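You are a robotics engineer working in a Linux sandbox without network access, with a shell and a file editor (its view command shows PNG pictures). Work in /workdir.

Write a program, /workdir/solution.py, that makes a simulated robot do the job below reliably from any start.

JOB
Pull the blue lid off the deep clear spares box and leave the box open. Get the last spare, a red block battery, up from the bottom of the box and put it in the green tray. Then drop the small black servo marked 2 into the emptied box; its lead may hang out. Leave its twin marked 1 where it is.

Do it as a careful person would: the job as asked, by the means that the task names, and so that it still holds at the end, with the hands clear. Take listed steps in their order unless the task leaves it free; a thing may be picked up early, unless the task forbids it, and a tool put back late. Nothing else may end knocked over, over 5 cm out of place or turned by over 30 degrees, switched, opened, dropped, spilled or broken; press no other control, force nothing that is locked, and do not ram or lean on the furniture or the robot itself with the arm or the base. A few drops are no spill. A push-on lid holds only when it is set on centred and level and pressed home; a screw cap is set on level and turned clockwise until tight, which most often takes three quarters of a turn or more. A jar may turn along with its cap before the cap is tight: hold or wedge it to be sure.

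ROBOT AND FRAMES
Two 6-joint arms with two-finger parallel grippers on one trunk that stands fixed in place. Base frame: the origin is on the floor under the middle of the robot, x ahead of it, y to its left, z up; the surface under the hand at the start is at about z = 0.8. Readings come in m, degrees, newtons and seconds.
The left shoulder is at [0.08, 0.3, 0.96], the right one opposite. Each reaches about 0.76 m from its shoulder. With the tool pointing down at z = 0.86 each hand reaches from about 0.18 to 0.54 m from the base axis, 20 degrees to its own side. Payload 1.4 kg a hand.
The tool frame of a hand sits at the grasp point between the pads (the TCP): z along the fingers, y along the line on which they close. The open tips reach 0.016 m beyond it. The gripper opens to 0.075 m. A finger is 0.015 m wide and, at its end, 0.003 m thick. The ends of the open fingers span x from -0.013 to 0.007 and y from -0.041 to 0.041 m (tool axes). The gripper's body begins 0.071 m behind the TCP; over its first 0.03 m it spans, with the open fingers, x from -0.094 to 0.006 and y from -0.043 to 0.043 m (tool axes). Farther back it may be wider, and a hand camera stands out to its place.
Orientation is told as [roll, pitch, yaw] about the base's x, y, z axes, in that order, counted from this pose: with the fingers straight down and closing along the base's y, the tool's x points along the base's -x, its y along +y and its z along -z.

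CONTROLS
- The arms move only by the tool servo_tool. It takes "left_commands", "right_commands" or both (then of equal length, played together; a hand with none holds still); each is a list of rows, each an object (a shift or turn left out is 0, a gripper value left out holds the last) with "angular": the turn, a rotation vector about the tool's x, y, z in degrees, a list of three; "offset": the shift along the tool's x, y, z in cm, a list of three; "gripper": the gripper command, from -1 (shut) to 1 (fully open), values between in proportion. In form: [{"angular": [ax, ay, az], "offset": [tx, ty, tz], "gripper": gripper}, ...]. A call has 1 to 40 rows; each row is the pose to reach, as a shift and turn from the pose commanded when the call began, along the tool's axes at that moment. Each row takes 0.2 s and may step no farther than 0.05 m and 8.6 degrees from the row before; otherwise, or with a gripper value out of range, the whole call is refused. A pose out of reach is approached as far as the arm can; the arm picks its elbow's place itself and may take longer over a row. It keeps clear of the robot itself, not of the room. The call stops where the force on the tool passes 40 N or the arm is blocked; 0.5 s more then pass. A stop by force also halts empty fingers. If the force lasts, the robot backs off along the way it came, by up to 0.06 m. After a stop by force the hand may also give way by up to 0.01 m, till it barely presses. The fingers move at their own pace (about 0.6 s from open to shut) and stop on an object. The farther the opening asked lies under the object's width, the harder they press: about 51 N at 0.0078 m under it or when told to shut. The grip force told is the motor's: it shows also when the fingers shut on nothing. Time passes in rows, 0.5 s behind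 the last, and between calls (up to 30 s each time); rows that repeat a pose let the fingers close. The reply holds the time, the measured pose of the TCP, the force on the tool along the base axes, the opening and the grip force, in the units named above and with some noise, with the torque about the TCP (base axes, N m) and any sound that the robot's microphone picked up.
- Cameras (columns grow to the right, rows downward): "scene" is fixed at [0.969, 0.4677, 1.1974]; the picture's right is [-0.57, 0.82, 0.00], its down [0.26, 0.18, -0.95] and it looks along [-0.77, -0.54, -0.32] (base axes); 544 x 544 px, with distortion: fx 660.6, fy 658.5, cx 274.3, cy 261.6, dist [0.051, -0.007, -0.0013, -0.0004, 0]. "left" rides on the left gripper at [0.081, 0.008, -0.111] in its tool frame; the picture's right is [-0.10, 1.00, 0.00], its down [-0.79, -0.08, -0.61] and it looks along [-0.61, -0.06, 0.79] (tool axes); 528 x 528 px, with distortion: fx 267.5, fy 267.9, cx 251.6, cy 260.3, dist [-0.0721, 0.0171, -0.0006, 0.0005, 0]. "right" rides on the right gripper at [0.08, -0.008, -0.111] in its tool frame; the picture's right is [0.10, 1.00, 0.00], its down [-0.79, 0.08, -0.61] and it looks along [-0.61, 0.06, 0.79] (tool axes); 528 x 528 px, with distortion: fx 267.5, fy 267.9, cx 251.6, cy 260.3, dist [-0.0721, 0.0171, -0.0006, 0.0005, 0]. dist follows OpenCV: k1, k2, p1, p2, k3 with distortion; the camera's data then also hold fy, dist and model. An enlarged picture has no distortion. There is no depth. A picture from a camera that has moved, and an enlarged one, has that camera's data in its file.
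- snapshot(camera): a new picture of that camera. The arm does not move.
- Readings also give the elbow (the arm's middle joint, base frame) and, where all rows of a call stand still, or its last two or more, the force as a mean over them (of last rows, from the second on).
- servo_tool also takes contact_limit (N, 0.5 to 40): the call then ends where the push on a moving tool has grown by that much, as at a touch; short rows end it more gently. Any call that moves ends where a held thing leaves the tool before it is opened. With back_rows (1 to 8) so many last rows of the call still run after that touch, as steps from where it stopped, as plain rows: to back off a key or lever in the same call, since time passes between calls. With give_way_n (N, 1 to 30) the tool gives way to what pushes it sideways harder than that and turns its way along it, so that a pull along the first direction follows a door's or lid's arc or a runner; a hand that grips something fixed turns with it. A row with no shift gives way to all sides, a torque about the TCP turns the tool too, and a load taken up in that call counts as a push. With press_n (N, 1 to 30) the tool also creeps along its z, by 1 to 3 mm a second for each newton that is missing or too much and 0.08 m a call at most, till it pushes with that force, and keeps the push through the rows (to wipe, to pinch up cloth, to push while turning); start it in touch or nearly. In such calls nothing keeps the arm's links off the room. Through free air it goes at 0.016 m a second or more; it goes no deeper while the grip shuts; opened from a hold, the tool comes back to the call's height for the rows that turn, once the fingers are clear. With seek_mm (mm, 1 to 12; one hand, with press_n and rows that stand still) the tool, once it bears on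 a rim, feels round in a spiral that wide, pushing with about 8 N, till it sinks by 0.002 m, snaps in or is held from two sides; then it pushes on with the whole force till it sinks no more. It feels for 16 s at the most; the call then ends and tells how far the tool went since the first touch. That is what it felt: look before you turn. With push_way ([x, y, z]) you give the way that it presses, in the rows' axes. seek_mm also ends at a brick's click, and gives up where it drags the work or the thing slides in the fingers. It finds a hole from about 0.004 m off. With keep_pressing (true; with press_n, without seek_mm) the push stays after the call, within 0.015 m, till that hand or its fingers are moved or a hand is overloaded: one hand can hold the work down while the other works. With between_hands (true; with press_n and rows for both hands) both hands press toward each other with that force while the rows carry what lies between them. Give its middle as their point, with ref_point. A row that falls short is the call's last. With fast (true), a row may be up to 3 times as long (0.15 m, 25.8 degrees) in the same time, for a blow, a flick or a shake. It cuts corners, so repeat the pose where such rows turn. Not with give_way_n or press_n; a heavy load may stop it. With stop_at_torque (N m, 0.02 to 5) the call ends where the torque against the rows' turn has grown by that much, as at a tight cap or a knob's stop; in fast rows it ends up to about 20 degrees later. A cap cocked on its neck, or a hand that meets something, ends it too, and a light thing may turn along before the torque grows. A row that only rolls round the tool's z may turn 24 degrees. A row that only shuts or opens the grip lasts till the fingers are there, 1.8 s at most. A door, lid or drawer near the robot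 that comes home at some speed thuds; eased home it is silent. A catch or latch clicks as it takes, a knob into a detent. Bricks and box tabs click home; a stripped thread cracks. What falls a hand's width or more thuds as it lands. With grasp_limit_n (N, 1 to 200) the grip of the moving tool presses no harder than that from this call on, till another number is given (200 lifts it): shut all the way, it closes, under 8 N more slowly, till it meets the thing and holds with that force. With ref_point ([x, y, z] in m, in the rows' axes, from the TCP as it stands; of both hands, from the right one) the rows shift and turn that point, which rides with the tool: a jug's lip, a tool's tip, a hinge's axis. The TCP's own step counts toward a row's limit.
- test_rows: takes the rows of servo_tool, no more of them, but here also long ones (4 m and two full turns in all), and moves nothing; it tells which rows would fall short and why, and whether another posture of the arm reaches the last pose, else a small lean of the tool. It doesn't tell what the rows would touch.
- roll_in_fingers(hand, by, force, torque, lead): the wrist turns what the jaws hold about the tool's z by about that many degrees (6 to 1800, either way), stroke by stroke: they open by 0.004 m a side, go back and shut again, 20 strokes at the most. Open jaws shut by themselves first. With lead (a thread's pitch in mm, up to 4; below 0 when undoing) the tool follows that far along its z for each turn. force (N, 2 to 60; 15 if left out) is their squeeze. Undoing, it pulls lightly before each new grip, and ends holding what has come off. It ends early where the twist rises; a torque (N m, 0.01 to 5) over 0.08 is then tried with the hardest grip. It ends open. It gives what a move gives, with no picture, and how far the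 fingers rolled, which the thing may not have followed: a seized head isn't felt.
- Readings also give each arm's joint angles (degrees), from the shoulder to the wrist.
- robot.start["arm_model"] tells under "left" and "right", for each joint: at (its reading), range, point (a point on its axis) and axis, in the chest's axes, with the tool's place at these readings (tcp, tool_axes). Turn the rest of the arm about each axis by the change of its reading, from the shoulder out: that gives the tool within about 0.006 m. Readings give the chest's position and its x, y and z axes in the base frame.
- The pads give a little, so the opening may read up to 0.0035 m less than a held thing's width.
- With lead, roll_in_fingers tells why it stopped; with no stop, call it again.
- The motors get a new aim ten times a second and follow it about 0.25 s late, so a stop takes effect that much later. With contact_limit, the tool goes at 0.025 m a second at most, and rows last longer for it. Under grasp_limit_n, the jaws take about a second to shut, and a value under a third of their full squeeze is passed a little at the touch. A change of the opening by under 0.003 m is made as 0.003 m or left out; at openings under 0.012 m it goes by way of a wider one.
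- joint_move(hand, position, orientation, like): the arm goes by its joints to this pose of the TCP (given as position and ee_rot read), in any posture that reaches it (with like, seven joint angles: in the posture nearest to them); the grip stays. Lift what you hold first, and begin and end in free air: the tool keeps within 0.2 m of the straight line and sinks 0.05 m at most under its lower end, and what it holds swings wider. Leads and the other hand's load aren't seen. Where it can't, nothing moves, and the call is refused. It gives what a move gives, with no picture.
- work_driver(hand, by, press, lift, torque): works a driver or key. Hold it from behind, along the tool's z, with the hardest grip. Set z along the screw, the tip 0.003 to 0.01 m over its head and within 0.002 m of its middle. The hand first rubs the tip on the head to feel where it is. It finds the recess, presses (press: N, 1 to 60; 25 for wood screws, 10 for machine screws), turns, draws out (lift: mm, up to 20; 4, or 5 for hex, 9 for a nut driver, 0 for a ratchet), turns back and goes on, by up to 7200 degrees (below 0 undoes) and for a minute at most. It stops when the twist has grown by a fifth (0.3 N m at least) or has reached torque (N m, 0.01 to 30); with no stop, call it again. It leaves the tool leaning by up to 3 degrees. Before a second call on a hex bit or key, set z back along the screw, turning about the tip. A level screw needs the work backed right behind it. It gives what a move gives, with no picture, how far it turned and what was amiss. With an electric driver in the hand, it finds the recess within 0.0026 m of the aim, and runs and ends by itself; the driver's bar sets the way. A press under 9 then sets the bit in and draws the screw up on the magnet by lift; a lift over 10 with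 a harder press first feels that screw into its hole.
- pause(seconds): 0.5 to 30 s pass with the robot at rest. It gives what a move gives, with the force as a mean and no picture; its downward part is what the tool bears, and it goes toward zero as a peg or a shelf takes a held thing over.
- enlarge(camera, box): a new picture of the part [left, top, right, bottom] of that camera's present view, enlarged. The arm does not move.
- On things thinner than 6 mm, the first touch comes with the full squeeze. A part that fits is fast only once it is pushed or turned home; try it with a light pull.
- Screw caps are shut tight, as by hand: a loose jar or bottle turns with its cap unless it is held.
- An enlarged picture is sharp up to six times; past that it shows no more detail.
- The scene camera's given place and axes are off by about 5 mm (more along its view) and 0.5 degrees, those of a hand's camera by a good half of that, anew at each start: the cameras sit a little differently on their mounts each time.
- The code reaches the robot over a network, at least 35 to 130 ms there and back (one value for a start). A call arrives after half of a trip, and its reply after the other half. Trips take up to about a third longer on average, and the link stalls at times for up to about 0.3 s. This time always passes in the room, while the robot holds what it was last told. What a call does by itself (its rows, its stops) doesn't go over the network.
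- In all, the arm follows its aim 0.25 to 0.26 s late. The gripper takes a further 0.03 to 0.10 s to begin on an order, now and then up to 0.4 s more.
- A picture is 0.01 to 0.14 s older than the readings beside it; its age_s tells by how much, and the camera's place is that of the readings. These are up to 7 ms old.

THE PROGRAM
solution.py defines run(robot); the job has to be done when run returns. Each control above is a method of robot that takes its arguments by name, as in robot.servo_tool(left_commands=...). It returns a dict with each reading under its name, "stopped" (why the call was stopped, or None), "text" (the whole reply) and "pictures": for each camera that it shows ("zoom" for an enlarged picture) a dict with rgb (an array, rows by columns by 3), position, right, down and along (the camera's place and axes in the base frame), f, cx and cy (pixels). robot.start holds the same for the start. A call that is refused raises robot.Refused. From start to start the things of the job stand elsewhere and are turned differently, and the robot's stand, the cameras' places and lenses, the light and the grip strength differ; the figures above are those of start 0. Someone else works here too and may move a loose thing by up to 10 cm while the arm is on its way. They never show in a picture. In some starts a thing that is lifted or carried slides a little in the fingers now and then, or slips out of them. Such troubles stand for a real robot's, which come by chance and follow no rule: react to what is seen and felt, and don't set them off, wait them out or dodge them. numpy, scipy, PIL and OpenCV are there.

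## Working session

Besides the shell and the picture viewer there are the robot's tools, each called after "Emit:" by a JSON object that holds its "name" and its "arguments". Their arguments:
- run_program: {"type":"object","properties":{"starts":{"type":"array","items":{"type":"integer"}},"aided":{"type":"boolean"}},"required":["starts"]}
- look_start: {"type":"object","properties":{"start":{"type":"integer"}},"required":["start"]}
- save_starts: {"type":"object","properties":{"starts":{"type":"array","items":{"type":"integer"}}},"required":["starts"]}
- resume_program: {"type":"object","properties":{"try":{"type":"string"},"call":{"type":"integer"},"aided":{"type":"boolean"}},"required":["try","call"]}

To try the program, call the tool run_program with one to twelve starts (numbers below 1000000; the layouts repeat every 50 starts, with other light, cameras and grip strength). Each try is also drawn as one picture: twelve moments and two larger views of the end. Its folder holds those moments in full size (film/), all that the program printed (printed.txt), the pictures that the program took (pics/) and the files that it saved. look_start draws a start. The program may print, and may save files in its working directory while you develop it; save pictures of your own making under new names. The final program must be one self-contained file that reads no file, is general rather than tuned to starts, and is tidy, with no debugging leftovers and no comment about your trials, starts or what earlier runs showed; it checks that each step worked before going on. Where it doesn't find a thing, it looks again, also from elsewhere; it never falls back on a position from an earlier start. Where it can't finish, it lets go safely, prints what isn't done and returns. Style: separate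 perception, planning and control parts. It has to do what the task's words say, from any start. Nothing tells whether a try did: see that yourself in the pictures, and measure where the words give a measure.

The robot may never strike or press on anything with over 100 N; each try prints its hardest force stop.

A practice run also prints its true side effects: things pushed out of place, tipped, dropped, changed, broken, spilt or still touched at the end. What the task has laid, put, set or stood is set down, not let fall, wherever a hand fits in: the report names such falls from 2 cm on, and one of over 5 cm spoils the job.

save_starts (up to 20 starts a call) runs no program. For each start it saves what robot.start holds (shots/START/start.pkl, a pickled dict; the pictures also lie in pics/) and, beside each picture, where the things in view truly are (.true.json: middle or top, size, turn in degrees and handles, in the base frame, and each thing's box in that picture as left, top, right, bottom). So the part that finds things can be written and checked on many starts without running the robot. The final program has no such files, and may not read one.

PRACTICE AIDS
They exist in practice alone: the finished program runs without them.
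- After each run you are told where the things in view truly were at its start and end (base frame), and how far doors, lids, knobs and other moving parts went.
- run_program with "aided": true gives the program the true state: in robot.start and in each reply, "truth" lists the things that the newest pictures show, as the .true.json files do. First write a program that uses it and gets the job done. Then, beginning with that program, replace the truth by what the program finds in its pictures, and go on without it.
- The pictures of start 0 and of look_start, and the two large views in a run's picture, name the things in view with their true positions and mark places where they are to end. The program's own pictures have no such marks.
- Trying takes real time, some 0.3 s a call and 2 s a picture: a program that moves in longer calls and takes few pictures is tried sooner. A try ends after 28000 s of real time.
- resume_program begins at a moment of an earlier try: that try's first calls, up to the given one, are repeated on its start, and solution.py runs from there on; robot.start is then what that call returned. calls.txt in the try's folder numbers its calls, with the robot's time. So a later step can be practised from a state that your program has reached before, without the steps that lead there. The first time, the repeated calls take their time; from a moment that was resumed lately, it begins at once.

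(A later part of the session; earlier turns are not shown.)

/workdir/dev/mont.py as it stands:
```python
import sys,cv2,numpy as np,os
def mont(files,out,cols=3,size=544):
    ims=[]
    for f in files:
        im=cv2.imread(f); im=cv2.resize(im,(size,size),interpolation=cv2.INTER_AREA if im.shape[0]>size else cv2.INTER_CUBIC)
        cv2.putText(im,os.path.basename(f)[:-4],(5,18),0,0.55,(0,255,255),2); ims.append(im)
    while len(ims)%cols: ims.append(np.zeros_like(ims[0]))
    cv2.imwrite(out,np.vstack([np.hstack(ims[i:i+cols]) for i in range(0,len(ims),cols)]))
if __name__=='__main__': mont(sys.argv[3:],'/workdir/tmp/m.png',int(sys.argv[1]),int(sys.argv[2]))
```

```bash
cd /workdir && cat src/3_planning.py
```

```text
# ======================================================================================
# Planning
# ======================================================================================

PINCH_OPENING = 0.03
HOLD_TILT, HOLD_HEIGHT = -36, 0.0185  # the holding hand leans in under the end of the lid
HOLD_READY, HOLD_HOME = 0.1, 0.061  # its distance from the box's middle, before and in the hold


class Setback(Exception):
    """A step has not gone as planned; it may be tried again after a new look."""


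@dataclass
class Grasp:
    """How a hand takes a thing."""

    hand: str
    pose: tuple  # in the thing's own frame
    opening: float  # on the way in and out
    widths: tuple  # the least and the most that the shut fingers should read


@dataclass
class Load:
    """A thing in a hand."""

    name: str
    body: Body  # as it was before it was taken
    grasp: Grasp

    def skin(self):
        """Its edges in tool axes."""
        return (self.body.shape.skin() - self.grasp.pose[0]) @ self.grasp.pose[1]

    def held_at(self, pose):
        axes = pose[1] @ self.grasp.pose[1].T
        return Body(self.body.shape, [*pose[0] - axes @ self.grasp.pose[0],
                                      *Rotation.from_matrix(axes).as_euler("ZYX", degrees=True)])


def pick(poses, index):
    return poses[0][index], poses[1][index]


def cheapest(costs, what):
    best = int(np.argmin(costs))
    if not np.isfinite(costs[best]):
        raise Setback(f"found no way to {what}")
    return best


def shortfall(room, least, ample):
    """A cost that rises from 0 at ample room to 1 at the least, and is infinite below that."""
    return np.where(room < least, np.inf, np.clip((ample - room) / (ample - least), 0, None) ** 2)


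def clearance(points, obstacles):
    """The least distance of each set of points from any of the obstacles."""
    return np.min([obstacle.distance(points).min(axis=-1) for obstacle in obstacles + [ROBOT_BAR]], axis=0)


def headroom(points):
    return points[..., 2].min(axis=-1) - TABLE


def lifted_over(poses, points, level):
    """The poses, each raised as far as it takes to keep some tool points above a level."""
    sunk = np.maximum(level - carried(poses, points)[..., 2].min(axis=-1), 0)
    return shifted(poses, sunk[..., None] * UP)


def descent(poses, points):
    """What some tool points pass through on their way straight down to the poses."""
    return np.concatenate([carried(poses, points) + z * UP for z in (0, 0.012, 0.025, 0.04)], axis=-2)


class Planner:
    """Chooses poses and ways from what the world holds."""

    def __init__(self, world):
        self.world, self.kinematics = world, world.kinematics

    def strain(self, hand, poses):
        """The cost of coming near the joint limits, in truth or by the readings."""
        arm, belief = self.kinematics[hand], self.world.belief
        joints, (low, high) = arm.solve(poses), arm.limits.T.copy()
        low[2] = arm.straight_elbow + 6
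        room = np.min([np.minimum(at - low, high - at) for at in (joints, joints - belief[hand])], axis=0)
        return shortfall(room - np.minimum(1.5 * belief.spread(hand), 8) * [1, 1, 0, 1, 1, 1], 3, 30).sum(axis=-1)

    def parking(self, hand):
        side = self.kinematics[hand].side
        return np.array([0.33, 0.42 * side, TABLE + 0.17]), attitude(20 * side, 10)

    def route(self, hand, start, goal, shell):
        """Joint angles from one posture to another, raised at the shoulder to clear everything."""
        arm, obstacles = self.kinematics[hand], self.world.bodies()
        steps = int(np.ceil(max(np.abs(goal - start).max() / 3, 8)))
        share = np.linspace(0, 1, steps + 1)
        direct = start + share[:, None] * (goal - start)
        arch = np.sin(np.pi * share)[:, None] ** 0.5 * [0, 1, 0, 0, 0, 0]
        for lift in range(0, 42, 2):
            points = carried(arm.forward(direct - lift * arch), shell)
            room = np.minimum(clearance(points, obstacles), headroom(points) - Clutter.HEIGHT)
            wanted = np.minimum(room[0] + 0.1 * share, room[-1] + 0.1 * (1 - share)) - 0.002
            if np.all(room >= np.minimum(wanted, 0.025)):
                return (direct - lift * arch)[1:]
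        raise Setback(f"found no free way for the {hand} arm")

    def viewpoint(self, hand, target, distance, swing=0, slant=25):
        """A pose that shows a target clear of the fingers.

        If it can, the camera looks at that slant from straight down, and swung by so much
        from the arm's own direction.
        """
        toward = bearing(target - self.kinematics[hand].base)
        turned, tilt, reach = combinations(np.arange(-60, 61, 10), np.arange(-15, 51, 5), (1, 1.2, 1.5, 1.9))
        axes = attitude(toward + turned, tilt)
        sight = turn("y", -13) @ UP * (distance * reach)[:, None]
        poses = target - rotate(axes, sight + self.world.seats[hand][0]), axes
        points = carried(poses, hand_points(hand, FULL_OPENING))
        room = np.minimum(clearance(points, self.world.bodies()), headroom(points) - 0.02)
        costs = (self.strain(hand, poses) + shortfall(room, 0.03, 0.05) + 3 * (reach - 1)
                 + ((turned - swing) / 40) ** 2 + ((tilt + 13 - slant) / 25) ** 2)
        return pick(poses, cheapest(costs, f"look with the {hand} hand"))

    @staticmethod
    def hold(lid, end, distance, height=HOLD_HEIGHT):
        """The pose of the hand that takes the box by one end, low down where it is narrow."""
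        position = lid.to_base([end * distance, 0, 0]) * [1, 1, 0] + (TABLE + height) * UP
        return position, attitude(bearing(end * lid.axes[:, 0]), HOLD_TILT)

    @staticmethod
    def pinch(hand, end, side, tilt):
        """The grasp whose fingers stand on the lid, astride the rim of a long side."""
        axes = attitude(90 - 90 * end, tilt)
        depth = -(finger_points(0) @ axes.T)[:, 2].min()
        position = np.array([end * 0.005, side * (LID.half[1] - LID_RIM), LID_RECESS + depth])
        return Grasp(hand, (position, axes), PINCH_OPENING, (0.007, 0.016))

    def pinch_cost(self, grasp):
        pose = self.world.body("lid").pose_to_base(grasp.pose)
        points = carried(pose, hand_points(grasp.hand, grasp.opening))
        room = min(clearance(points, self.world.bodies("lid", "box", "battery")), headroom(points))
        return self.strain(grasp.hand, pose) + shortfall(room, 0.003, 0.02)

    def lid_pull(self):
        """Which hand holds which end of the shut box, and how the other one pinches the lid."""
        lid, others = self.world.body("lid"), self.world.bodies("lid", "box", "battery")
        options, costs = [], []
        for (holder, puller), end, side, tilt in product((HANDS, HANDS[::-1]), (-1, 1), (-1, 1), (44, 48, 52, 56)):
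            hold, ready = self.hold(lid, end, HOLD_HOME), self.hold(lid, end, HOLD_READY)
            room = clearance(carried(ready, hand_points(holder, FULL_OPENING)), others)
            crossed = end * lid.axes[1, 0] * self.kinematics[holder].side < -0.3
            options.append((holder, end, self.pinch(puller, end, side, tilt)))
            costs.append(self.strain(holder, hold) + self.strain(holder, ready) + self.pinch_cost(options[-1][2])
                         + shortfall(room, 0.003, 0.02) + ((tilt - 48) / 12) ** 2 + (np.inf if crossed else 0))
        return options[cheapest(costs, "hold the box and pinch its lid")]

    def loose_lid_pinch(self):
        grasps = [self.pinch(*choice) for choice in product(HANDS, (-1, 1), (-1, 1), (24, 36, 48))]
        return grasps[cheapest([self.pinch_cost(grasp) for grasp in grasps], "pinch the loose lid")]

    def lid_rest(self, load, avoid):
        """The pose that lays the lid on bare table, well away from the given spots."""
        lid, hand, pose = load.body, load.grasp.hand, load.grasp.pose
        clutter, obstacles = Clutter(self.world), self.world.bodies("lid")
        x, y, swing = combinations(np.arange(0.25, 0.62, 0.02), np.arange(-0.54, 0.55, 0.02), np.arange(-90, 91, 30))
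        keep = clutter.beside(np.c_[x, y]) > LID.half[1]
        if not keep.any():
            raise Setback("found no bare table for the lid")
        spots, axes = np.c_[x, y, 0 * x + TABLE][keep], turn("z", lid.yaw + swing[keep])
        poses = spots + axes @ pose[0], axes @ pose[1]
        edge = carried((spots, axes), LID.skin())
        hand_room = clearance(carried(poses, hand_points(hand, PINCH_OPENING)), obstacles + [clutter])
        costs = (self.strain(hand, poses) + shortfall(clutter.beside(edge).min(axis=1), 0.004, 0.03)
                 + 2 * shortfall(clearance(edge, obstacles), 0.015, 0.07) + shortfall(hand_room, 0.005, 0.03)
                 + sum(3 * shortfall(norm(spots - spot), 0.1, 0.25) for spot in avoid)
                 + 1.5 * norm(spots - lid.position) + (swing[keep] / 120) ** 2)
        return pick(poses, cheapest(costs, "lay the lid down"))

    def tray_rests(self, grasp):
        """Poses that stand a grasped thing in the middle of the tray, and their costs."""
        hand, pose, axes = grasp.hand, grasp.pose, turn("z", np.arange(0, 360, 10))
        poses = self.world.body("tray").to_base([0, 0, TRAY.floor]) + axes @ pose[0], axes @ pose[1]
        points = carried(poses, hand_points(hand, grasp.opening))
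        room = np.minimum(clearance(points, self.world.bodies("battery")) + 0.002,
                          headroom(carried(poses, camera_points(hand))) - Clutter.HEIGHT)
        return poses, self.strain(hand, poses) + self.strain(hand, shifted(poses, 0.04 * UP)) + shortfall(room, 0, 0.012)

    def tray_rest(self, load):
        poses, costs = self.tray_rests(load.grasp)
        return pick(poses, cheapest(costs, "reach into the tray"))

    def battery_grasp(self):
        """The grasp that gets the battery from where it is and also suits the tray."""
        battery, obstacles = self.world.body("battery"), self.world.bodies("battery")
        half, height = battery.shape.half, battery.shape.height
        along, depth, tilt = combinations(np.arange(-0.01, 0.011, 0.005), (0.012, 0.018), np.arange(0, 56, 5))
        pads = battery.to_base(np.c_[along, 0 * along, height - depth])
        grasps, costs = [], []
        for hand, quarter, margin in product(HANDS, range(4), (0.02, 0.01)):
            width, axes = 2 * half[1 - quarter % 2], attitude(battery.yaw + 90 * quarter, tilt)
            poses = lifted_over((pads - axes @ PAD, axes), finger_points(0), battery.position[2] + 0.003)
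            room = clearance(descent(poses, hand_points(hand, width + margin)), obstacles)
            cost = (self.strain(hand, poses) + self.strain(hand, shifted(poses, 0.07 * UP))
                    + 3 * shortfall(room, -0.008, 0.008) + 4 * (along / half[0]) ** 2 + (tilt / 70) ** 2
                    + (width / 0.04) ** 4 + 100 * (0.02 - margin) + 40 * (0.018 - depth))
            for best in np.argsort(cost)[:6]:
                grasps.append(Grasp(hand, battery.pose_to_own(pick(poses, best)), width + margin,
                                    (width - 0.007, width + 0.005)))
                costs.append(cost[best] + self.tray_rests(grasps[-1])[1].min())
        note(f"battery costs {np.sort(costs)[:3]}")  # DEV
        return grasps[cheapest(costs, "take the battery")]

    def servo_grasp(self):
        """The grasp across the servo's case, beside its shaft, with the fingertips just over the table."""
        servo, obstacles, clutter = self.world.body("servo"), self.world.bodies("servo"), Clutter(self.world)
        opening, grasps, costs = 0.038, [], []
        tips = finger_points(opening)
        for hand in HANDS:
            swing, tilt, roll = combinations(np.arange(-40, 41, 4), np.arange(0, 63, 2), np.arange(-90, 90, 4))
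            axes = attitude(bearing(servo.position - self.kinematics[hand].base) + swing, tilt, roll)
            skew, slope = wrap(bearing(axes[:, :, 1]) - servo.yaw - 90, 180), np.degrees(np.arcsin(axes[:, 2, 1]))
            keep = (np.abs(skew) < 20) & (np.abs(slope) < 20)
            axes, skew, slope, tilt = axes[keep], skew[keep], slope[keep], tilt[keep]
            poses = lifted_over((servo.to_base([-0.004, 0, 0]) - axes @ FINGERTIP, axes), tips, servo.position[2] + 0.001)
            rest = carried(poses, hand_points(hand, opening)[len(tips):])
            cost = (self.strain(hand, poses) + 0.5 * self.strain(hand, shifted(poses, 0.03 * UP))
                    + shortfall(clearance(carried(poses, tips), obstacles), -0.004, 0.008)
                    + shortfall(np.minimum(clearance(rest, obstacles + [clutter]), headroom(rest)), -0.003, 0.015)
                    + (skew / 15) ** 2 + (slope / 15) ** 2 + (tilt / 60) ** 2)
            best = np.argmin(cost)
            grasps.append(Grasp(hand, servo.pose_to_own(pick(poses, best)), opening, (0.008, 0.035)))
            costs.append(cost[best])
            note(f"servo grasp {hand} cost {cost[best]:.2f} tilt {tilt[best]} skew {skew[best]:.0f} slope {slope[best]:.0f} q {self.kinematics[hand].solve(pick(poses, best)).round(0)}")  # DEV
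        return grasps[cheapest(costs, "take the servo")]

    def box_drop(self, load):
        """The pose that holds a load just over the floor of the box."""
        box, hand, skin = self.world.body("box"), load.grasp.hand, load.skin()
        along, across, fall, heading, tilt = combinations(
            np.arange(-0.03, 0.031, 0.015), (-0.008, 0, 0.008), (0.006, 0.016), np.arange(-90, 91, 15), np.arange(0, 56, 5))
        axes, shell = attitude(heading, tilt), np.vstack([hand_points(hand, load.grasp.opening), skin])
        spots = box.to_base(np.c_[along, across, 0 * along])
        poses = lifted_over((spots - axes @ skin.mean(axis=0), axes), shell, TABLE + BOX.floor + fall)
        walls = Body(replace(BOX, floor=-1.0), box.place)
        room = clearance(descent(poses, shell), self.world.bodies("box") + [walls])
        costs = self.strain(hand, poses) + self.strain(hand, shifted(poses, 0.05 * UP)) + 3 * shortfall(room, -0.003, 0.012) + (along / 0.05) ** 2 + 30 * fall
        best = cheapest(costs, "reach into the box")
        note(f"box drop cost {costs[best]:.2f} along {along[best]:.3f} {across[best]:.3f} fall {fall[best]} heading {heading[best]} tilt {tilt[best]} room {room[best]:.4f}")  # DEV
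        return pick(poses, best)
```

```bash
cd /workdir && cat src/4_control.py
```

```text
# ======================================================================================
# Control
# ======================================================================================

DEAD_BAND = np.array([0.22, 0.8, 0.45, 0.35, 0.35, 0.38])  # how far each joint trails its aim
EMPTY = 0.004  # fingers that shut farther than this hold nothing
CLEAR_HEIGHT = 0.11  # over the table, from which a hand may set out in any direction


class Link:
    """The robot, with the readings of its latest reply."""

    def __init__(self, robot):
        self.robot, self.readings = robot, robot.start

    def move(self, **arguments):
        self.readings = self.robot.servo_tool(**arguments)
        return self.readings

    def snapshot(self, camera):
        return self.robot.snapshot(camera=camera)["pictures"][camera]

    def enlarge(self, camera, box):
        return self.robot.enlarge(camera=camera, box=[int(side) for side in box])["pictures"]["zoom"]


class Arm:
    """Moves one hand to true poses, making up for reading errors and joint friction."""

    def __init__(self, link, world, hand):
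        self.link, self.world, self.hand = link, world, hand
        self.kinematics = world.kinematics[hand]
        self.aim = self.read_pose()
        self.bands = np.array([DEAD_BAND, DEAD_BAND])  # for rising and for falling angles

    def read(self, name):
        return self.link.readings[f"{self.hand}_{name}"]

    def read_pose(self):
        axes = Rotation.from_euler("xyz", self.read("ee_rot"), degrees=True).as_matrix()
        return np.array(self.read("position")), axes @ FINGERS_DOWN

    def read_joints(self):
        return self.kinematics.fit(np.array(self.read("joint angles"))[JOINTS], self.read_pose())

    def joints(self):
        return self.read_joints() + self.world.offsets(self.hand)

    def pose(self):
        return self.kinematics.forward(self.joints())

    def command(self, poses, opening=None):
        """Plays poses as the robot reads them, in as many rows and calls as that takes."""
        rows, last = [], self.aim
        for pose in zip(*poses):
            size = max(norm(pose[0] - last[0]) / 0.04, norm(rotation_vector(last[1].T @ pose[1])) / 7)
            rows += zip(*straight_path(last, pose, int(size) + 1))
            last = pose
        grip = {} if opening is None else {"gripper": float(np.clip(2 * opening / FULL_OPENING - 1, -1, 1))}
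        while rows:
            position, axes = self.aim
            turns = rotation_vector(axes.T @ np.array([pose[1] for pose in rows[:40]]))
            count = max(1, int(np.cumprod(norm(turns) < 90).sum()))
            commands = [{"offset": (100 * (pose[0] - position) @ axes).tolist(), "angular": swing.tolist(), **grip}
                        for pose, swing in zip(rows[:count], turns)]
            stopped = self.link.move(**{self.hand + "_commands": commands})["stopped"]
            note(self.status(), 2)  # DEV
            if stopped:
                self.aim = self.read_pose()
                raise Setback(f"the {self.hand} arm stopped: {stopped}")
            self.aim, rows = rows[count - 1], rows[count:]

    def status(self):  # DEV
        p, R = self.pose()  # DEV
        heard = [l for l in self.link.readings['text'].split('\n') if 'heard' in l]  # DEV
        return f"{self.link.readings['time']:.1f} {self.hand[0]} {p.round(4)} F={self.read('force')} op={self.read('opening')} gf={self.read('gripper_force')} q={self.read_joints().round(0)} {self.link.readings['stopped'] or ''} {heard or ''}"  # DEV
        # DEV
    def follow(self, path, opening=None):
        """Goes through true joint angles, each aim leading by its joint's dead band."""
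        reached, way, aims = self.joints(), np.zeros(6), []
        for joints in path:
            moves = np.abs(joints - reached) > 0.04
            way, reached = np.where(moves, np.sign(joints - reached), way), np.where(moves, joints, reached)
            aims.append(joints - self.world.offsets(self.hand) + way * np.where(way > 0, *self.bands))
        aims = np.array(aims + aims[-1:])
        aims[:, 2] = np.maximum(aims[:, 2], self.kinematics.straight_elbow + 4)
        self.command(self.kinematics.forward(aims), opening)
        stretched = aims[-1, 2] < self.kinematics.straight_elbow + 30
        if not stretched and norm(self.pose()[0] - self.kinematics.forward(path[-1])[0]) < 0.005:
            lag = np.clip((aims[-1] - self.read_joints()) * way, 0, 2 * DEAD_BAND)
            self.bands += 0.3 * (lag - self.bands) * [way > 0, way < 0]

    def line(self, pose, step=0.02):
        start = self.pose()
        size = max(norm(pose[0] - start[0]), norm(rotation_vector(start[1].T @ pose[1])) / 250)
        self.follow(self.kinematics.reach(straight_path(start, pose, int(size / step) + 1)))

    def settle(self, pose):
        """Goes to a pose in free air, and corrects the remaining miss."""
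        for _ in range(3):
            self.line(pose)
            if norm(self.pose()[0] - pose[0]) < 0.0012:
                break

    def descend(self, pose):
        """Comes down to a pose, and aims a little lower while friction leaves the hand above it."""
        self.line(pose, 0.003)
        for _ in range(2):
            above = self.pose()[0][2] - pose[0][2]
            if above > 0.001:
                self.nudge(-min(above, 0.005) * UP)

    def nudge(self, shift, rows=2):
        """Shifts the aim, wherever the hand has got to; what holds the hand back is pushed on."""
        self.command(straight_path(self.aim, shifted(self.aim, shift), rows))

    def grip(self, opening):
        self.command(straight_path(self.aim, self.aim, 6), opening)
        return self.read("opening")

    def heard(self, sound):
        return any(sound in line for line in self.link.readings["text"].splitlines() if "heard" in line)

    def relax(self):
        """Stops pushing: aims at where the hand has got to."""
        self.follow([self.joints()])


class Hands:
    """Both arms and what they carry."""

    def __init__(self, link, world, planner):
        self.world, self.planner = world, planner
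        self.arms = {hand: Arm(link, world, hand) for hand in HANDS}
        self.loads, self.parked = {}, set()

    def __getitem__(self, hand):
        return self.arms[hand]

    def holder_of(self, name):
        return next((hand for hand, load in self.loads.items() if load.name == name), None)

    def travel(self, hand, pose, opening=FULL_OPENING):
        """Goes to a pose clear of everything; an empty hand sets its opening on the way."""
        arm, load = self[hand], self.loads.get(hand)
        if load:
            shell, opening = np.vstack([hand_points(hand, arm.read("opening")), load.skin()]), None
        else:
            shell = hand_points(hand, max(opening, arm.read("opening")))
        self.parked.discard(hand)
        arm.follow(self.planner.route(hand, arm.joints(), arm.kinematics.reach(pose), shell), opening)
        self.check_load(hand)

    def make_way_for(self, hand):
        for other in set(HANDS) - {hand} - self.parked:
            self.travel(other, self.planner.parking(other))
            self.parked.add(other)

    def rise_to(self, hand, height):
        """Takes a hand straight up until it is so high over the table."""
        pose = self[hand].pose()
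        if pose[0][2] < TABLE + height:
            self[hand].line(shifted(pose, (TABLE + height - pose[0][2]) * UP), 0.008)
        self.check_load(hand)

    def shut_on(self, name, grasp):
        width = self[grasp.hand].grip(0)
        if not grasp.widths[0] < width < grasp.widths[1]:
            self[grasp.hand].grip(grasp.opening)
            self.world.touched(name)
            raise Setback(f"the fingers have missed the {name}")

    def take_up(self, name, grasp, pose=None):
        """Counts a thing as part of the hand that has shut on it, at a pose in the thing's frame."""
        body = self.world.body(name)
        pose = pose or body.pose_to_own(self[grasp.hand].pose())
        self.loads[grasp.hand] = Load(name, body, replace(grasp, pose=pose))
        self.world.forget(name)

    def check_load(self, hand):
        if hand in self.loads and self[hand].read("opening") < EMPTY:
            raise Setback(f"the {self.loads[hand].name} has slipped out of the {hand} hand")

    def lower(self, hand, pose, press):
        """Brings the load straight down to a pose, and aims so far beyond it."""
        arm = self[hand]
        arm.line(shifted(pose, 0.012 * UP), 0.006)
        self.check_load(hand)
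        arm.line(shifted(pose, -press * UP), 0.003)
        self.check_load(hand)

    def let_go(self, hand):
        """Opens the fingers and withdraws upward; gives the load as it should have been left."""
        load = self.loads.pop(hand)
        body = load.held_at(self[hand].pose())
        self.world.hints[load.name] = body.middle
        self[hand].grip(load.grasp.opening)
        self.rise_to(hand, CLEAR_HEIGHT)
        return body

    def recover(self):
        """Brings both hands up into free air after a setback, and takes stock of their loads."""
        for hand, arm in self.arms.items():
            if hand in self.loads and arm.grip(0) < EMPTY:
                self.world.hints[self.loads.pop(hand).name] = arm.pose()[0]
            self.rise_to(hand, CLEAR_HEIGHT)
```

```bash
cd /workdir && cat src/5_job.py; cat dev/devtools.py dev/lib.py; ls dev runs
```

```text
# ======================================================================================
# Looking around
# ======================================================================================

OUTLOOKS = [(1.0, 0, 25), (1.15, -30, 35), (1.4, 30, 15)]  # distance factor, swing and slant
SEARCH_SPOTS = [("left", 0.65, 0.08), ("left", 0.42, 0.15), ("right", 0.42, -0.15),
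                ("left", 0.45, 0.38), ("right", 0.45, -0.38), ("right", 0.62, -0.15)]


class Eyes:
    """Takes the hand cameras to where they show a thing, and keeps the world up to date."""

    def __init__(self, link, world, planner, hands):
        self.link, self.world, self.planner, self.hands = link, world, planner, hands

    def view(self, hand, picture):
        return self.world.hand_view(picture, hand, self.hands[hand].read_joints())

    def look(self, hand):
        self.world.wide_views.append(self.view(hand, self.link.snapshot(hand)))
        return self.world.wide_views[-1]

    def sight(self, hand, name):
        """Looks for a thing from where the hand is; a small one is looked at enlarged."""
        view = self.look(hand)
        if name not in World.CLUES:
            return self.world.sight(view, name)
        for box in self.world.close_ups(view, name):
            close_up = self.view(hand, self.link.enlarge(hand, box))
            outcome = self.world.sight(close_up, name)
            if name == "servo":
                self.world.sight(close_up, "twin")
            if outcome != MISSED:
                return outcome
        return MISSED

    def confirm(self, hand, name):
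        """The thing as seen from where the hand is; it must still be in its place."""
        if self.sight(hand, name) != STEADY:
            raise Setback(f"the {name} is no longer where it was")
        return self.world.body(name)

    def aim(self, hand, target, distance, swing=0, slant=25):
        self.hands.make_way_for(hand)
        self.hands.travel(hand, self.planner.viewpoint(hand, target, distance, swing, slant))

    def revisit(self, hand, name, distance):
        """Looks where a thing should be, from other sides too, until a look bears its place out."""
        for farther, swing, slant in OUTLOOKS:
            spot = self.world.whereabouts(name)
            if spot is None:
                break
            self.aim(hand, spot, distance * farther, swing, slant)
            if self.sight(hand, name) == STEADY:
                return True
        return False

    def find(self, hand, name, distance=0.25):
        if self.revisit(hand, name, distance):
            return self.world.body(name)
        for searcher, x, y in SEARCH_SPOTS:
            self.aim(searcher, np.array([x, y, TABLE]), 0.33, slant=30)
            if self.sight(searcher, name) != MISSED and self.revisit(hand, name, distance):
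                return self.world.body(name)
        raise Setback(f"the {name} is not to be seen")

    def take_in_start(self):
        pictures = self.link.robot.start["pictures"]
        views = [self.world.scene_view(pictures["scene"])] + [self.view(hand, pictures[hand]) for hand in HANDS]
        self.world.wide_views += views
        for view, name in product(views, ("lid", "tray")):
            self.world.sight(view, name)


# ======================================================================================
# The job
# ======================================================================================

TRIES = 6


class Job:
    def __init__(self, robot):
        self.link = Link(robot)
        self.world = World(robot.start, {hand: Kinematics(robot.start, hand) for hand in HANDS})
        self.planner = Planner(self.world)
        self.hands = Hands(self.link, self.world, self.planner)
        self.eyes = Eyes(self.link, self.world, self.planner, self.hands)
        self.lid_is_loose = False
        self.troubles = (Setback, robot.Refused)

    def persist(self, step):
        """Repeats a step until it has seen its own success; tells whether it has."""
        for _ in range(TRIES):
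            try:
                step()
                return True
            except self.troubles as trouble:
                print(f"Setback: {trouble}."[:110])
                note(f"SETBACK {trouble}")  # DEV
            with suppress(*self.troubles):
                self.hands.recover()
        return False

    def survey(self):
        """Finds the things of the job, and with them how far the arms' readings are off."""
        self.eyes.take_in_start()
        for hand in HANDS:
            self.hands.rise_to(hand, 0.16)
        self.eyes.aim("left", np.array([0.45, 0.35, TABLE]), 0.33)
        self.eyes.sight("left", "tray")
        self.eyes.find("left", "tray")
        self.eyes.find("left", "servo")
        self.eyes.aim("left", self.eyes.find("left", "lid", 0.3).middle, 0.25, -30, 50)
        self.eyes.sight("left", "lid")

    def approach(self, name, grasp, up, back=0.0):
        """Hovers over a thing, looks at it once more, and gives the pose that grasps it."""
        pose = self.world.body(name).pose_to_base(grasp.pose)
        self.hands.travel(grasp.hand, shifted(pose, up * UP - back * pose[1][:, 2]), grasp.opening)
        return self.eyes.confirm(grasp.hand, name).pose_to_base(grasp.pose)

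    def deliver(self, hand, vessel, plan, up, press):
        """Carries the load over a vessel, looks that it is still there, lowers the load and lets go."""
        self.hands.travel(hand, shifted(plan(self.hands.loads[hand]), up * UP))
        if self.eyes.sight(hand, vessel) != STEADY:
            self.eyes.find(hand, vessel)
            self.hands.travel(hand, shifted(plan(self.hands.loads[hand]), up * UP))
        self.hands.lower(hand, plan(self.hands.loads[hand]), press)
        self.eyes.look(hand)  # DEV
        self.hands.let_go(hand)

    # The lid

    def open_box(self):
        if not self.hands.holder_of("lid"):
            self.eyes.find("right", "lid")
            if not self.lid_is_loose:
                self.pull_lid()
            elif self.lid_covers_box():
                self.lift_loose_lid()
        if self.hands.holder_of("lid"):
            self.lay_lid(self.hands.holder_of("lid"))
        self.eyes.find("right", "box")

    def lid_covers_box(self):
        lid = self.world.body("lid")
        return self.world.body("box").beside(lid.to_base(LID.skin())).min() < 0.003 or norm(lid.position[:2] - self.world.body("box").position[:2]) < 0.05

    def pull_lid(self):
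        """One hand holds the box while the other pulls the lid off and lays it down."""
        lid = self.world.body("lid")
        holder, end, pinch = self.planner.lid_pull()
        note(f"pull plan {holder, end, pinch.hand}")  # DEV
        self.hands.make_way_for(holder)
        self.hands.travel(holder, self.planner.hold(lid, end, HOLD_READY + 0.01, 0.13))
        self.hands[holder].settle(self.planner.hold(self.eyes.confirm(holder, "lid"), end, HOLD_READY, 0.03))
        try:
            self.hold_box(holder, end)
            self.pinch_lid(pinch, 0.007)
            self.pop_lid(holder, pinch)
            self.lay_lid(pinch.hand)
        finally:
            self.leave_box(holder)

    def hold_box(self, hand, end):
        """Slides the open fingers along the sides of the box, which they only just span, and shuts them."""
        arm = self.hands[hand]
        for distances in ((0.088, 0.08), (0.074, 0.068, 0.063, HOLD_HOME - 0.004)):
            lid = self.eyes.confirm(hand, "lid")
            for distance in distances:
                arm.line(self.planner.hold(lid, end, distance), 0.003)
            self.world.touched("lid")
        along, across, _ = self.eyes.confirm(hand, "lid").to_own(arm.pose()[0])
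        note(f"hold {end * along:.4f} {across:.4f}")  # DEV
        if end * along > HOLD_HOME + 0.0018 or abs(across) > 0.0011:
            raise Setback("the fingers have not got round the box")
        self.hands.shut_on("lid", Grasp(hand, arm.pose(), FULL_OPENING, (0.06, FULL_OPENING)))
        arm.relax()
        self.world.touched("lid")
        self.world.expect("box", BOX_STANDING, self.eyes.confirm(hand, "lid").place)

    def pinch_lid(self, pinch, press):
        arm = self.hands[pinch.hand]
        pose = self.approach("lid", pinch, 0.02, 0.035)
        arm.settle(shifted(pose, 0.013 * UP))
        arm.line(shifted(pose, -press * UP), 0.003)
        self.hands.shut_on("lid", pinch)

    def pop_lid(self, holder, pinch):
        """Pulls upward, harder step by step, until the lid gives."""
        arm = self.hands[pinch.hand]
        start = arm.pose()[0][2]
        try:
            for _ in range(22):
                arm.nudge(0.004 * UP)
                if arm.heard("pop") or arm.pose()[0][2] > start + 0.025:
                    break
                if arm.read("opening") < EMPTY or self.hands[holder].read("opening") < 0.06:
                    raise Setback("the grip on the lid or on the box has failed")
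            else:
                raise Setback("the lid has not come off")
        except Setback:
            arm.relax()
            arm.grip(pinch.opening)
            self.world.touched("lid")
            raise
        finally:
            self.lid_is_loose = arm.heard("pop")
        self.lid_is_loose = True
        self.world.postures["lid"] = [LID_SHUT, LID_LYING, LID_ASKEW]
        self.hands.take_up("lid", pinch, pinch.pose)
        arm.nudge(0.02 * UP, 5)

    def lift_loose_lid(self):
        pinch = self.planner.loose_lid_pinch()
        self.eyes.find(pinch.hand, "lid")
        self.pinch_lid(pinch, 0.002)
        self.hands.take_up("lid", pinch, pinch.pose)
        self.hands.rise_to(pinch.hand, CLEAR_HEIGHT)

    def lay_lid(self, hand):
        box, servo = self.world.body("box"), self.world.body("servo")
        rest = self.planner.lid_rest(self.hands.loads[hand], [servo.position, (servo.position + box.position) / 2])
        note(f"lid rest {rest[0]}")  # DEV
        self.hands.travel(hand, shifted(rest, 0.03 * UP))
        self.hands.lower(hand, rest, 0.005)
        self.world.expect("lid", LID_LYING, self.hands.let_go(hand).place)

    def leave_box(self, hand):
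        """Draws the open fingers off the box, low down where they have play."""
        arm = self.hands[hand]
        arm.grip(FULL_OPENING)
        pose = shifted(arm.pose(), -0.002 * UP)
        outward = -pose[1][:, 2] * [1, 1, 0]
        arm.line(pose)
        arm.line(shifted(pose, 0.012 * outward / norm(outward)), 0.002)
        arm.line(shifted(pose, 0.05 * outward / norm(outward) + 0.004 * UP), 0.005)
        self.hands.rise_to(hand, CLEAR_HEIGHT)
        self.world.touched("box")

    # The battery

    def move_battery(self):
        if not self.hands.holder_of("battery"):
            self.world.hints.setdefault("battery", self.world.body("box").middle)
            self.eyes.find("right", "battery", 0.22)
            if self.battery_is_in_tray():
                return
            self.take_battery()
        hand = self.hands.holder_of("battery")
        self.deliver(hand, "tray", self.planner.tray_rest, 0.05, 0.005)
        self.eyes.find(hand, "battery")
        self.eyes.find(hand, "tray")
        if not self.battery_is_in_tray():
            raise Setback("the battery has not stayed in the tray")

    def battery_is_in_tray(self):
        return self.world.body("tray").beside(self.world.body("battery").middle) < -TRAY.wall

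    def take_battery(self):
        grasp = self.planner.battery_grasp()
        note(f"battery grasp {grasp.hand} {grasp.opening}")  # DEV
        self.eyes.find(grasp.hand, "battery", 0.22)
        pose = self.approach("battery", grasp, 0.055)
        self.hands[grasp.hand].settle(shifted(pose, 0.04 * UP))
        self.hands[grasp.hand].descend(pose)
        self.hands.shut_on("battery", grasp)
        self.hands.take_up("battery", grasp)
        self.hands.rise_to(grasp.hand, CLEAR_HEIGHT)

    # The servo

    def move_servo(self):
        if not self.hands.holder_of("servo"):
            self.eyes.find("left", "box")
            if self.servo_is_in_box():
                return
            self.take_servo()
        hand = self.hands.holder_of("servo")
        self.deliver(hand, "box", self.planner.box_drop, 0.09, 0)
        self.eyes.find("right", "box", 0.22)
        if not self.servo_is_in_box():
            raise Setback("the servo has not stayed in the box")

    def servo_is_in_box(self):
        """Judges by the latest picture, which has to show the box."""
        lumps = dark_lumps(self.world.wide_views[-1].aim(self.world.belief), TABLE + BOX.floor + SERVO.height / 2)
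        note(f"lumps {np.array(lumps)}")  # DEV
        return any(self.world.body("box").beside(lump) < 0 for lump in lumps)

    def take_servo(self):
        self.eyes.find("left", "servo", 0.22)
        grasp = self.planner.servo_grasp()
        pose = self.approach("servo", grasp, 0.045, 0.015)
        self.hands[grasp.hand].settle(shifted(pose, 0.016 * UP))
        self.hands[grasp.hand].descend(shifted(pose, -0.001 * UP))
        self.hands.shut_on("servo", grasp)
        self.hands.take_up("servo", grasp)
        self.hands.rise_to(grasp.hand, CLEAR_HEIGHT)
        self.eyes.look(grasp.hand)  # DEV

    def withdraw(self):
        self.hands.make_way_for(None)


def run(robot):
    robot = Recorder(robot)  # DEV
    job = Job(robot)
    steps = [(job.survey, "finding the things"), (job.open_box, "opening the box"),
             (job.move_battery, "putting the battery in the tray"), (job.move_servo, "putting servo 2 in the box")]
    while steps and job.persist(steps[0][0]):
        steps.pop(0)
    job.persist(job.withdraw)
    print("Not done: " + ", ".join(what for _, what in steps) + "." if steps else "The job is done.")


# DEV TOOLS
import pickle
np.set_printoptions(precision=4, suppress=True, linewidth=200)
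LOG = []
def note(text, level=1):
    LOG.append(text)
    with open("log.txt", "a") as f: f.write(text + "\n")
class Recorder:
    def __init__(self, robot):
        self.robot, self.start, self.Refused, self.count = robot, robot.start, robot.Refused, 0
        self.pictures = 0; self.save("start", {}, robot.start)
    def save(self, name, args, reply):
        r = dict(reply); r["pictures"] = {c: {k: v for k, v in p.items() if k != "rgb"} for c, p in (reply.get("pictures") or {}).items()}
        with open("replies.pkl", "ab") as f: pickle.dump((name, args if name != "servo_tool" else None, r), f)
        if reply.get("pictures") and name != "start": self.pictures += 1; note(f"picture #{self.pictures} {list(reply['pictures'])}")
    def __getattr__(self, name):
        def call(**args):
            reply = getattr(self.robot, name)(**args); self.count += 1; self.save(name, args, reply); return reply
        return call
import pickle,sys,json,time,os,glob
exec(''.join(open('/workdir/'+f).read() for f in ['src/1_geometry.py','dev/devtools.py','src/2_perception.py','src/3_planning.py','src/4_control.py','src/5_job.py']))
VERBOSE=[False]
def note(t,level=1):
    LOG.append(t)
    if VERBOSE[0]: print(t)
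def replies(run):
    out=[]; files=sorted(glob.glob(f'/workdir/runs/{run}/pics/*.png'))[3:]
    with open(f'/workdir/runs/{run}/replies.pkl','rb') as f:
        while True:
            try: name,args,r=pickle.load(f)
            except EOFError: break
            for c,p in r['pictures'].items():
                p['file']=files.pop(0) if out else f'/workdir/runs/{run}/pics/000_{c}.png'; p['rgb']=cv2.imread(p['file'])[:,:,::-1].copy()
            out.append((name,args,r))
    return out
class Replay:
    class Refused(Exception): pass
    def __init__(s,run): s.R=replies(run); s.start=s.R[0][2]; s.i=0
    def __getattr__(s,name):
        def call(**a):
            s.i+=1
            if s.i>=len(s.R) or s.R[s.i][0]!=name: raise EOFError(f'replay diverged at {s.i}')
            return s.R[s.i][2]
        return call
def start(s):
    S=pickle.load(open(f'/workdir/shots/{s}/start.pkl','rb')); T={}
    for c in('scene','left','right'):
        for t in json.load(open(f'/workdir/shots/{s}/pics/000_{c}.true.json'))['things']:
            if 'centre' in t: T[t['name']]=t
    return S,T,World(S,{h:Kinematics(S,h) for h in('left','right')})
def save(path,ims,cols=3):
    ims=[np.clip(i,0,255).astype(np.uint8) for i in ims]; ims=[np.dstack([i]*3) if i.ndim==2 else i for i in ims]
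    while len(ims)%cols: ims.append(np.zeros_like(ims[0]))
    cv2.imwrite(path,np.vstack([np.hstack(ims[i:i+cols]) for i in range(0,len(ims),cols)])[:,:,::-1])
dev:
base.py
col.py
col2.py
core.py
devtools.py
e1.py
e10.py
e11.py
e2.py
e3.py
e4.py
e5.py
e6.py
e7.py
e8.py
e9.py
j1.py
j2.py
j3.py
lag.py
lib.py
mont.py
omap.py
ov.py
p1.py
p2.py
p20.py
p21.py
p22.py
p23.py
p24.py
p3.py
p4.py
p5.py
p6.py
p7.py
p8.py
p9.py
sil.py
t1.py
t10.py
t2.py
t3.py
t4.py
t5.py
t6.py
t7.py
t8.py
t9.py

runs:
004_start2
005_start0
006_start0
007_start0
007_start13
007_start2
008_start0
009_start0
010_start0
011_start0
012_start0
013_start0
014_start0
014_start13
014_start2
015_start0
016_start0
017_start2
018_start2
019_start2
020_start1
020_start3
020_start8
021_start1
021_start3
021_start8
022_start1
022_start3
022_start8
023_start0
023_start2
024_start0
024_start1
024_start2
025_start2
026_start11
026_start13
026_start19
026_start2
026_start33
026_start4
026_start6
026_start8
```

```bash
cd /workdir && ls runs/026_start2 runs/026_start2/film runs/026_start2/pics | head -120; grep -v '^[0-9]' runs/026_start2/log.txt | head -120
```

```text
runs/026_start2:
calls.txt
film
film.png
log.txt
pics
printed.txt
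replies.pkl
solution.py

runs/026_start2/film:
00_0s.png
01_21s.png
02_42s.png
03_59s.png
04_76s.png
05_96s.png
06_109s.png
07_134s.png
08_158s.png
09_192s.png
10_231s.png
11_263s.png

runs/026_start2/pics:
000_left.json
000_left.png
000_right.json
000_right.png
000_scene.json
000_scene.png
006_left.json
006_left.png
009_left.json
009_left.png
011_left.json
011_left.png
012_zoom.json
012_zoom.png
015_left.json
015_left.png
016_zoom.json
016_zoom.png
018_left.json
018_left.png
021_left.json
021_left.png
026_right.json
026_right.png
030_right.json
030_right.png
035_right.json
035_right.png
038_right.json
038_right.png
044_right.json
044_right.png
048_right.json
048_right.png
052_left.json
052_left.png
091_right.json
091_right.png
093_right.json
093_right.png
094_zoom.json
094_zoom.png
097_right.json
097_right.png
098_zoom.json
098_zoom.png
100_right.json
100_right.png
101_zoom.json
101_zoom.png
103_right.json
103_right.png
104_zoom.json
104_zoom.png
114_right.json
114_right.png
118_right.json
118_right.png
123_right.json
123_right.png
124_zoom.json
124_zoom.png
125_zoom.json
125_zoom.png
127_right.json
127_right.png
128_zoom.json
128_zoom.png
131_right.json
131_right.png
132_zoom.json
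132_zoom.png
136_left.json
136_left.png
138_left.json
138_left.png
139_zoom.json
139_zoom.png
143_right.json
143_right.png
144_zoom.json
144_zoom.png
145_zoom.json
145_zoom.png
147_right.json
147_right.png
148_zoom.json
148_zoom.png
150_right.json
150_right.png
154_left.json
154_left.png
156_left.json
156_left.png
157_zoom.json
fit lid scene n=90 misfit=0.06 surprise=1.9 share=1.00 h=0.017 [ 0.4819 -0.1457  0.851  90.344  -0.0023 -0.0052]
fit lid scene n=90 misfit=0.06 surprise=0.7 share=1.00 h=0.017 [ 0.4819 -0.1457  0.851  90.3908 -0.002  -0.0051]
fit lid scene n=90 misfit=0.06 surprise=1.9 share=1.00 h=0.017 [ 0.482  -0.1458  0.851  90.4375 -0.0016 -0.0051]
fit tray scene n=60 misfit=0.11 surprise=0.0 share=0.69 h=0.0215 [ 0.4053  0.067   0.8    66.9773 -0.0032 -0.0028]
fit tray scene n=60 misfit=0.11 surprise=1.3 share=0.69 h=0.0215 [  0.4053   0.067    0.8    246.9441   0.0034   0.0028]
fit tray left n=60 misfit=0.18 surprise=0.9 share=0.31 h=0.0215 [ 0.4063  0.0628  0.8    66.8651 -0.004  -0.0024]
fit lid right n=78 misfit=0.09 surprise=2.7 share=0.56 h=0.017 [ 0.4853 -0.1475  0.851  90.4657 -0.0017 -0.0056]
picture #1 ['left']
fit tray left n=60 misfit=0.14 surprise=2.4 share=0.31 h=0.0215 [ 0.41    0.0612  0.8    67.4239  0.0024 -0.001 ]
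picture #2 ['left']
fit tray left n=168 misfit=0.29 surprise=3.8 share=0.81 h=0.0215 [ 0.4091  0.0624  0.8    67.2488  0.0313  0.0251]
picture #3 ['left']
picture #4 ['zoom']
label [270. 272.] 0.60 0.94
label [349. 372.] 0.93 0.58
fit servo left n=56 misfit=0.02 surprise=0.0 share=1.00 h=0.012 [  0.7389   0.0544   0.8    -38.9213  -0.      -0.0002]
fit servo left n=56 misfit=0.03 surprise=0.0 share=1.00 h=0.012 [  0.7356   0.0554   0.8027 -38.8278   0.4205  -0.8438]
label [270. 272.] 0.60 0.94
label [349. 372.] 0.93 0.58
fit twin left n=56 misfit=0.02 surprise=0.0 share=1.00 h=0.012 [  0.7913   0.0564   0.8    -39.1525   0.      -0.0002]
picture #5 ['left']
picture #6 ['zoom']
label [282. 329.] 0.57 0.94
label [379. 419.] 0.95 0.65
fit servo left n=56 misfit=0.04 surprise=0.6 share=1.00 h=0.012 [  0.7406   0.0545   0.8    -38.8366   0.0002  -0.0002]
label [282. 329.] 0.57 0.94
label [379. 419.] 0.95 0.65
fit twin left n=56 misfit=0.04 surprise=0.1 share=1.00 h=0.012 [  0.7927   0.0566   0.8    -38.982    0.0003   0.0003]
picture #7 ['left']
fit lid left n=127 misfit=0.20 surprise=3.7 share=1.00 h=0.017 [ 0.4871 -0.1497  0.851  89.8919  0.0207  0.021 ]
picture #8 ['left']
fit lid left n=168 misfit=0.13 surprise=2.1 share=1.00 h=0.017 [ 0.4869 -0.149   0.851  89.9339  0.0436  0.0097]
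picture #9 ['right']
fit lid right n=176 misfit=0.14 surprise=3.4 share=1.00 h=0.017 [ 0.4857 -0.15    0.851  89.8404  0.0342  0.0235]
pull plan ('right', -1, 'left')
picture #10 ['right']
fit lid right n=169 misfit=0.16 surprise=3.2 share=0.88 h=0.017 [ 0.4878 -0.1481  0.8511 89.9767  0.049   0.0278]
picture #11 ['right']
fit lid right n=194 misfit=0.20 surprise=2.9 share=0.50 h=0.017 [ 0.4889 -0.1472  0.8511 90.1046  0.0665  0.0535]
picture #12 ['right']
fit lid right n=197 misfit=0.15 surprise=0.2 share=0.62 h=0.017 [ 0.4886 -0.1468  0.8511 90.1783  0.0687  0.0554]
picture #13 ['right']
fit lid right n=233 misfit=0.09 surprise=0.5 share=0.75 h=0.017 [ 0.4889 -0.1438  0.8511 89.8073  0.0668  0.0554]
hold 0.0612 0.0001
picture #14 ['right']
fit lid right n=232 misfit=0.10 surprise=0.1 share=0.75 h=0.017 [ 0.4886 -0.1435  0.8511 89.8175  0.0661  0.0552]
picture #15 ['left']
fit lid left n=199 misfit=0.18 surprise=3.3 share=1.00 h=0.017 [ 0.4885 -0.144   0.8511 89.838   0.0868  0.0576]
lid rest [0.5152 0.2143 0.8259]
picture #16 ['right']
box score 0.88
fit box right n=92 misfit=0.28 surprise=2.2 share=1.00 h=0.061 [ 0.4836 -0.147   0.8    90.4185  0.0028 -0.0387]
picture #17 ['right']
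picture #18 ['zoom']
fit battery right n=201 misfit=0.60 surprise=1.9 share=0.81 h=0.046 [ 0.4853 -0.1787  0.8022 84.6337  0.0142 -0.0261]
fit battery right n=201 misfit=0.56 surprise=4.7 share=0.81 h=0.046 [ 0.4853 -0.179   0.8008 91.6644  0.009  -0.0541]
picture #19 ['right']
picture #20 ['zoom']
fit battery right n=231 misfit=0.28 surprise=4.5 share=0.88 h=0.046 [ 0.4838 -0.178   0.8023 86.9142  0.0105 -0.042 ]
battery costs [0.2772 0.2989 0.3104]
battery grasp right 0.046
picture #21 ['right']
picture #22 ['zoom']
fit battery right n=223 misfit=0.24 surprise=4.4 share=1.00 h=0.046 [ 0.4841 -0.1783  0.8015 87.9998  0.0148 -0.0698]
picture #23 ['right']
picture #24 ['zoom']
fit battery right n=216 misfit=0.25 surprise=1.4 share=0.81 h=0.046 [ 0.4837 -0.1786  0.8016 88.5162  0.0218 -0.0776]
picture #25 ['right']
fit tray right n=206 misfit=0.58 surprise=5.4 share=0.81 h=0.0215 [ 0.4106  0.0635  0.8    67.3803 -0.0163  0.0544]
picture #26 ['right']
picture #27 ['right']
picture #28 ['zoom']
picture #29 ['zoom']
picture #30 ['right']
picture #31 ['zoom']
fit battery right n=239 misfit=0.47 surprise=1.5 share=0.81 h=0.046 [ 0.4181  0.0663  0.8022 96.8288 -0.0036 -0.0056]
fit battery right n=239 misfit=0.57 surprise=0.2 share=0.88 h=0.046 [  0.4128   0.0634   0.8027 104.8413  -0.0073  -0.0111]
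picture #32 ['right']
picture #33 ['zoom']
fit battery right n=168 misfit=2.29 surprise=2.5 share=0.56 h=0.046 [ 0.4166  0.0678  0.8023 97.5731 -0.0126 -0.0137]
picture #34 ['left']
picture #35 ['left']
picture #36 ['zoom']
fit battery left n=197 misfit=0.96 surprise=9.1 share=0.75 h=0.046 [  0.4154   0.061    0.8014 100.9038   0.0084  -0.0156]
fit battery left n=197 misfit=0.65 surprise=2.9 share=0.88 h=0.046 [  0.4163   0.0587   0.802  118.2387   0.      -0.0213]
fit battery left n=197 misfit=0.66 surprise=1.8 share=0.88 h=0.046 [  0.4161   0.059    0.802  118.5792   0.0001  -0.0215]
picture #37 ['right']
picture #38 ['zoom']
fit battery right n=179 misfit=1.61 surprise=5.4 share=0.50 h=0.046 [  0.4151   0.0633   0.8013 118.4885  -0.0222  -0.0224]
picture #39 ['zoom']
fit battery right n=192 misfit=1.61 surprise=5.4 share=0.50 h=0.046 [  0.415    0.0632   0.8013 118.4497  -0.0229  -0.0222]
picture #40 ['right']
picture #41 ['zoom']
fit battery right n=241 misfit=0.42 surprise=4.8 share=0.88 h=0.046 [  0.4166   0.0611   0.8012 117.0834  -0.0158  -0.0287]
picture #42 ['right']
fit tray right n=163 misfit=0.20 surprise=4.1 share=1.00 h=0.0215 [ 0.4114  0.0628  0.8001 67.4781 -0.0161  0.0527]
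picture #43 ['left']
box score 0.73
fit box left n=88 misfit=0.41 surprise=1.5 share=1.00 h=0.061 [ 0.4842 -0.1459  0.8    90.761   0.0114 -0.0196]
lumps [[ 0.3477 -0.14    0.81  ]
 [ 0.3449 -0.3219  0.81  ]
 [ 0.8051 -0.1509  0.81  ]]
picture #44 ['left']
picture #45 ['zoom']
label [262. 293.] 0.55 0.92
label [365. 390.] 0.96 0.64
fit servo left n=56 misfit=0.04 surprise=1.2 share=1.00 h=0.012 [  0.7418   0.0567   0.8    -38.6014   0.0119   0.0007]
label [262. 293.] 0.55 0.92
label [365. 390.] 0.96 0.64
label [277. 262.] 0.47 0.39
fit twin left n=56 misfit=0.08 surprise=1.0 share=1.00 h=0.012 [  0.7934   0.0595   0.8    -38.8993   0.0096   0.002 ]
servo grasp left cost 2.96 tilt 58.0 skew 3 slope 12 q [ 19.  78.  32.  12.  83. -19.]
servo grasp right cost inf tilt 0.0 skew 16 slope 0 q [  25.   83. -118. -145.   90.   48.]
picture #46 ['left']
picture #47 ['zoom']
label [290. 312.] 0.57 0.91
label [444. 326.] 0.92 0.72
fit servo left n=56 misfit=0.07 surprise=0.2 share=1.00 h=0.012 [  0.7418   0.0568   0.7999 -38.4358   0.0155   0.0009]
label [290. 312.] 0.57 0.91
label [444. 326.] 0.92 0.72
```

View /workdir/start0/pics/000_scene.png

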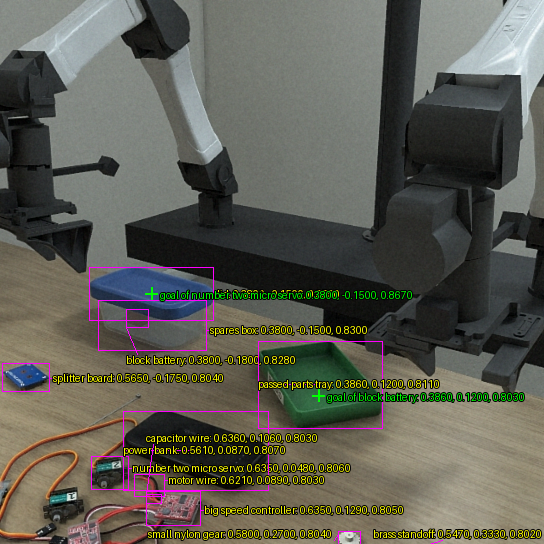

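```bash
cd /workdir && for r in 026_start2 026_start4 026_start6 026_start8 026_start11 026_start33; do ls runs/$r/pics/*.png | tail -3 | tr '\n' ' '; echo; done; python3 dev/mont.py 3 500 $(for r in 026_start2 026_start4 026_start6 026_start8 026_start11 026_start33; do ls runs/$r/pics/*.png | tail -1; done)
```

```text
runs/026_start2/pics/173_left.png runs/026_start2/pics/177_left.png runs/026_start2/pics/183_right.png 
runs/026_start4/pics/176_left.png runs/026_start4/pics/180_left.png runs/026_start4/pics/187_right.png 
runs/026_start6/pics/184_left.png runs/026_start6/pics/187_left.png runs/026_start6/pics/193_right.png 
runs/026_start8/pics/158_left.png runs/026_start8/pics/161_left.png runs/026_start8/pics/167_right.png 
runs/026_start11/pics/170_left.png runs/026_start11/pics/174_left.png runs/026_start11/pics/180_right.png 
runs/026_start33/pics/164_left.png runs/026_start33/pics/168_left.png runs/026_start33/pics/174_right.png 
```

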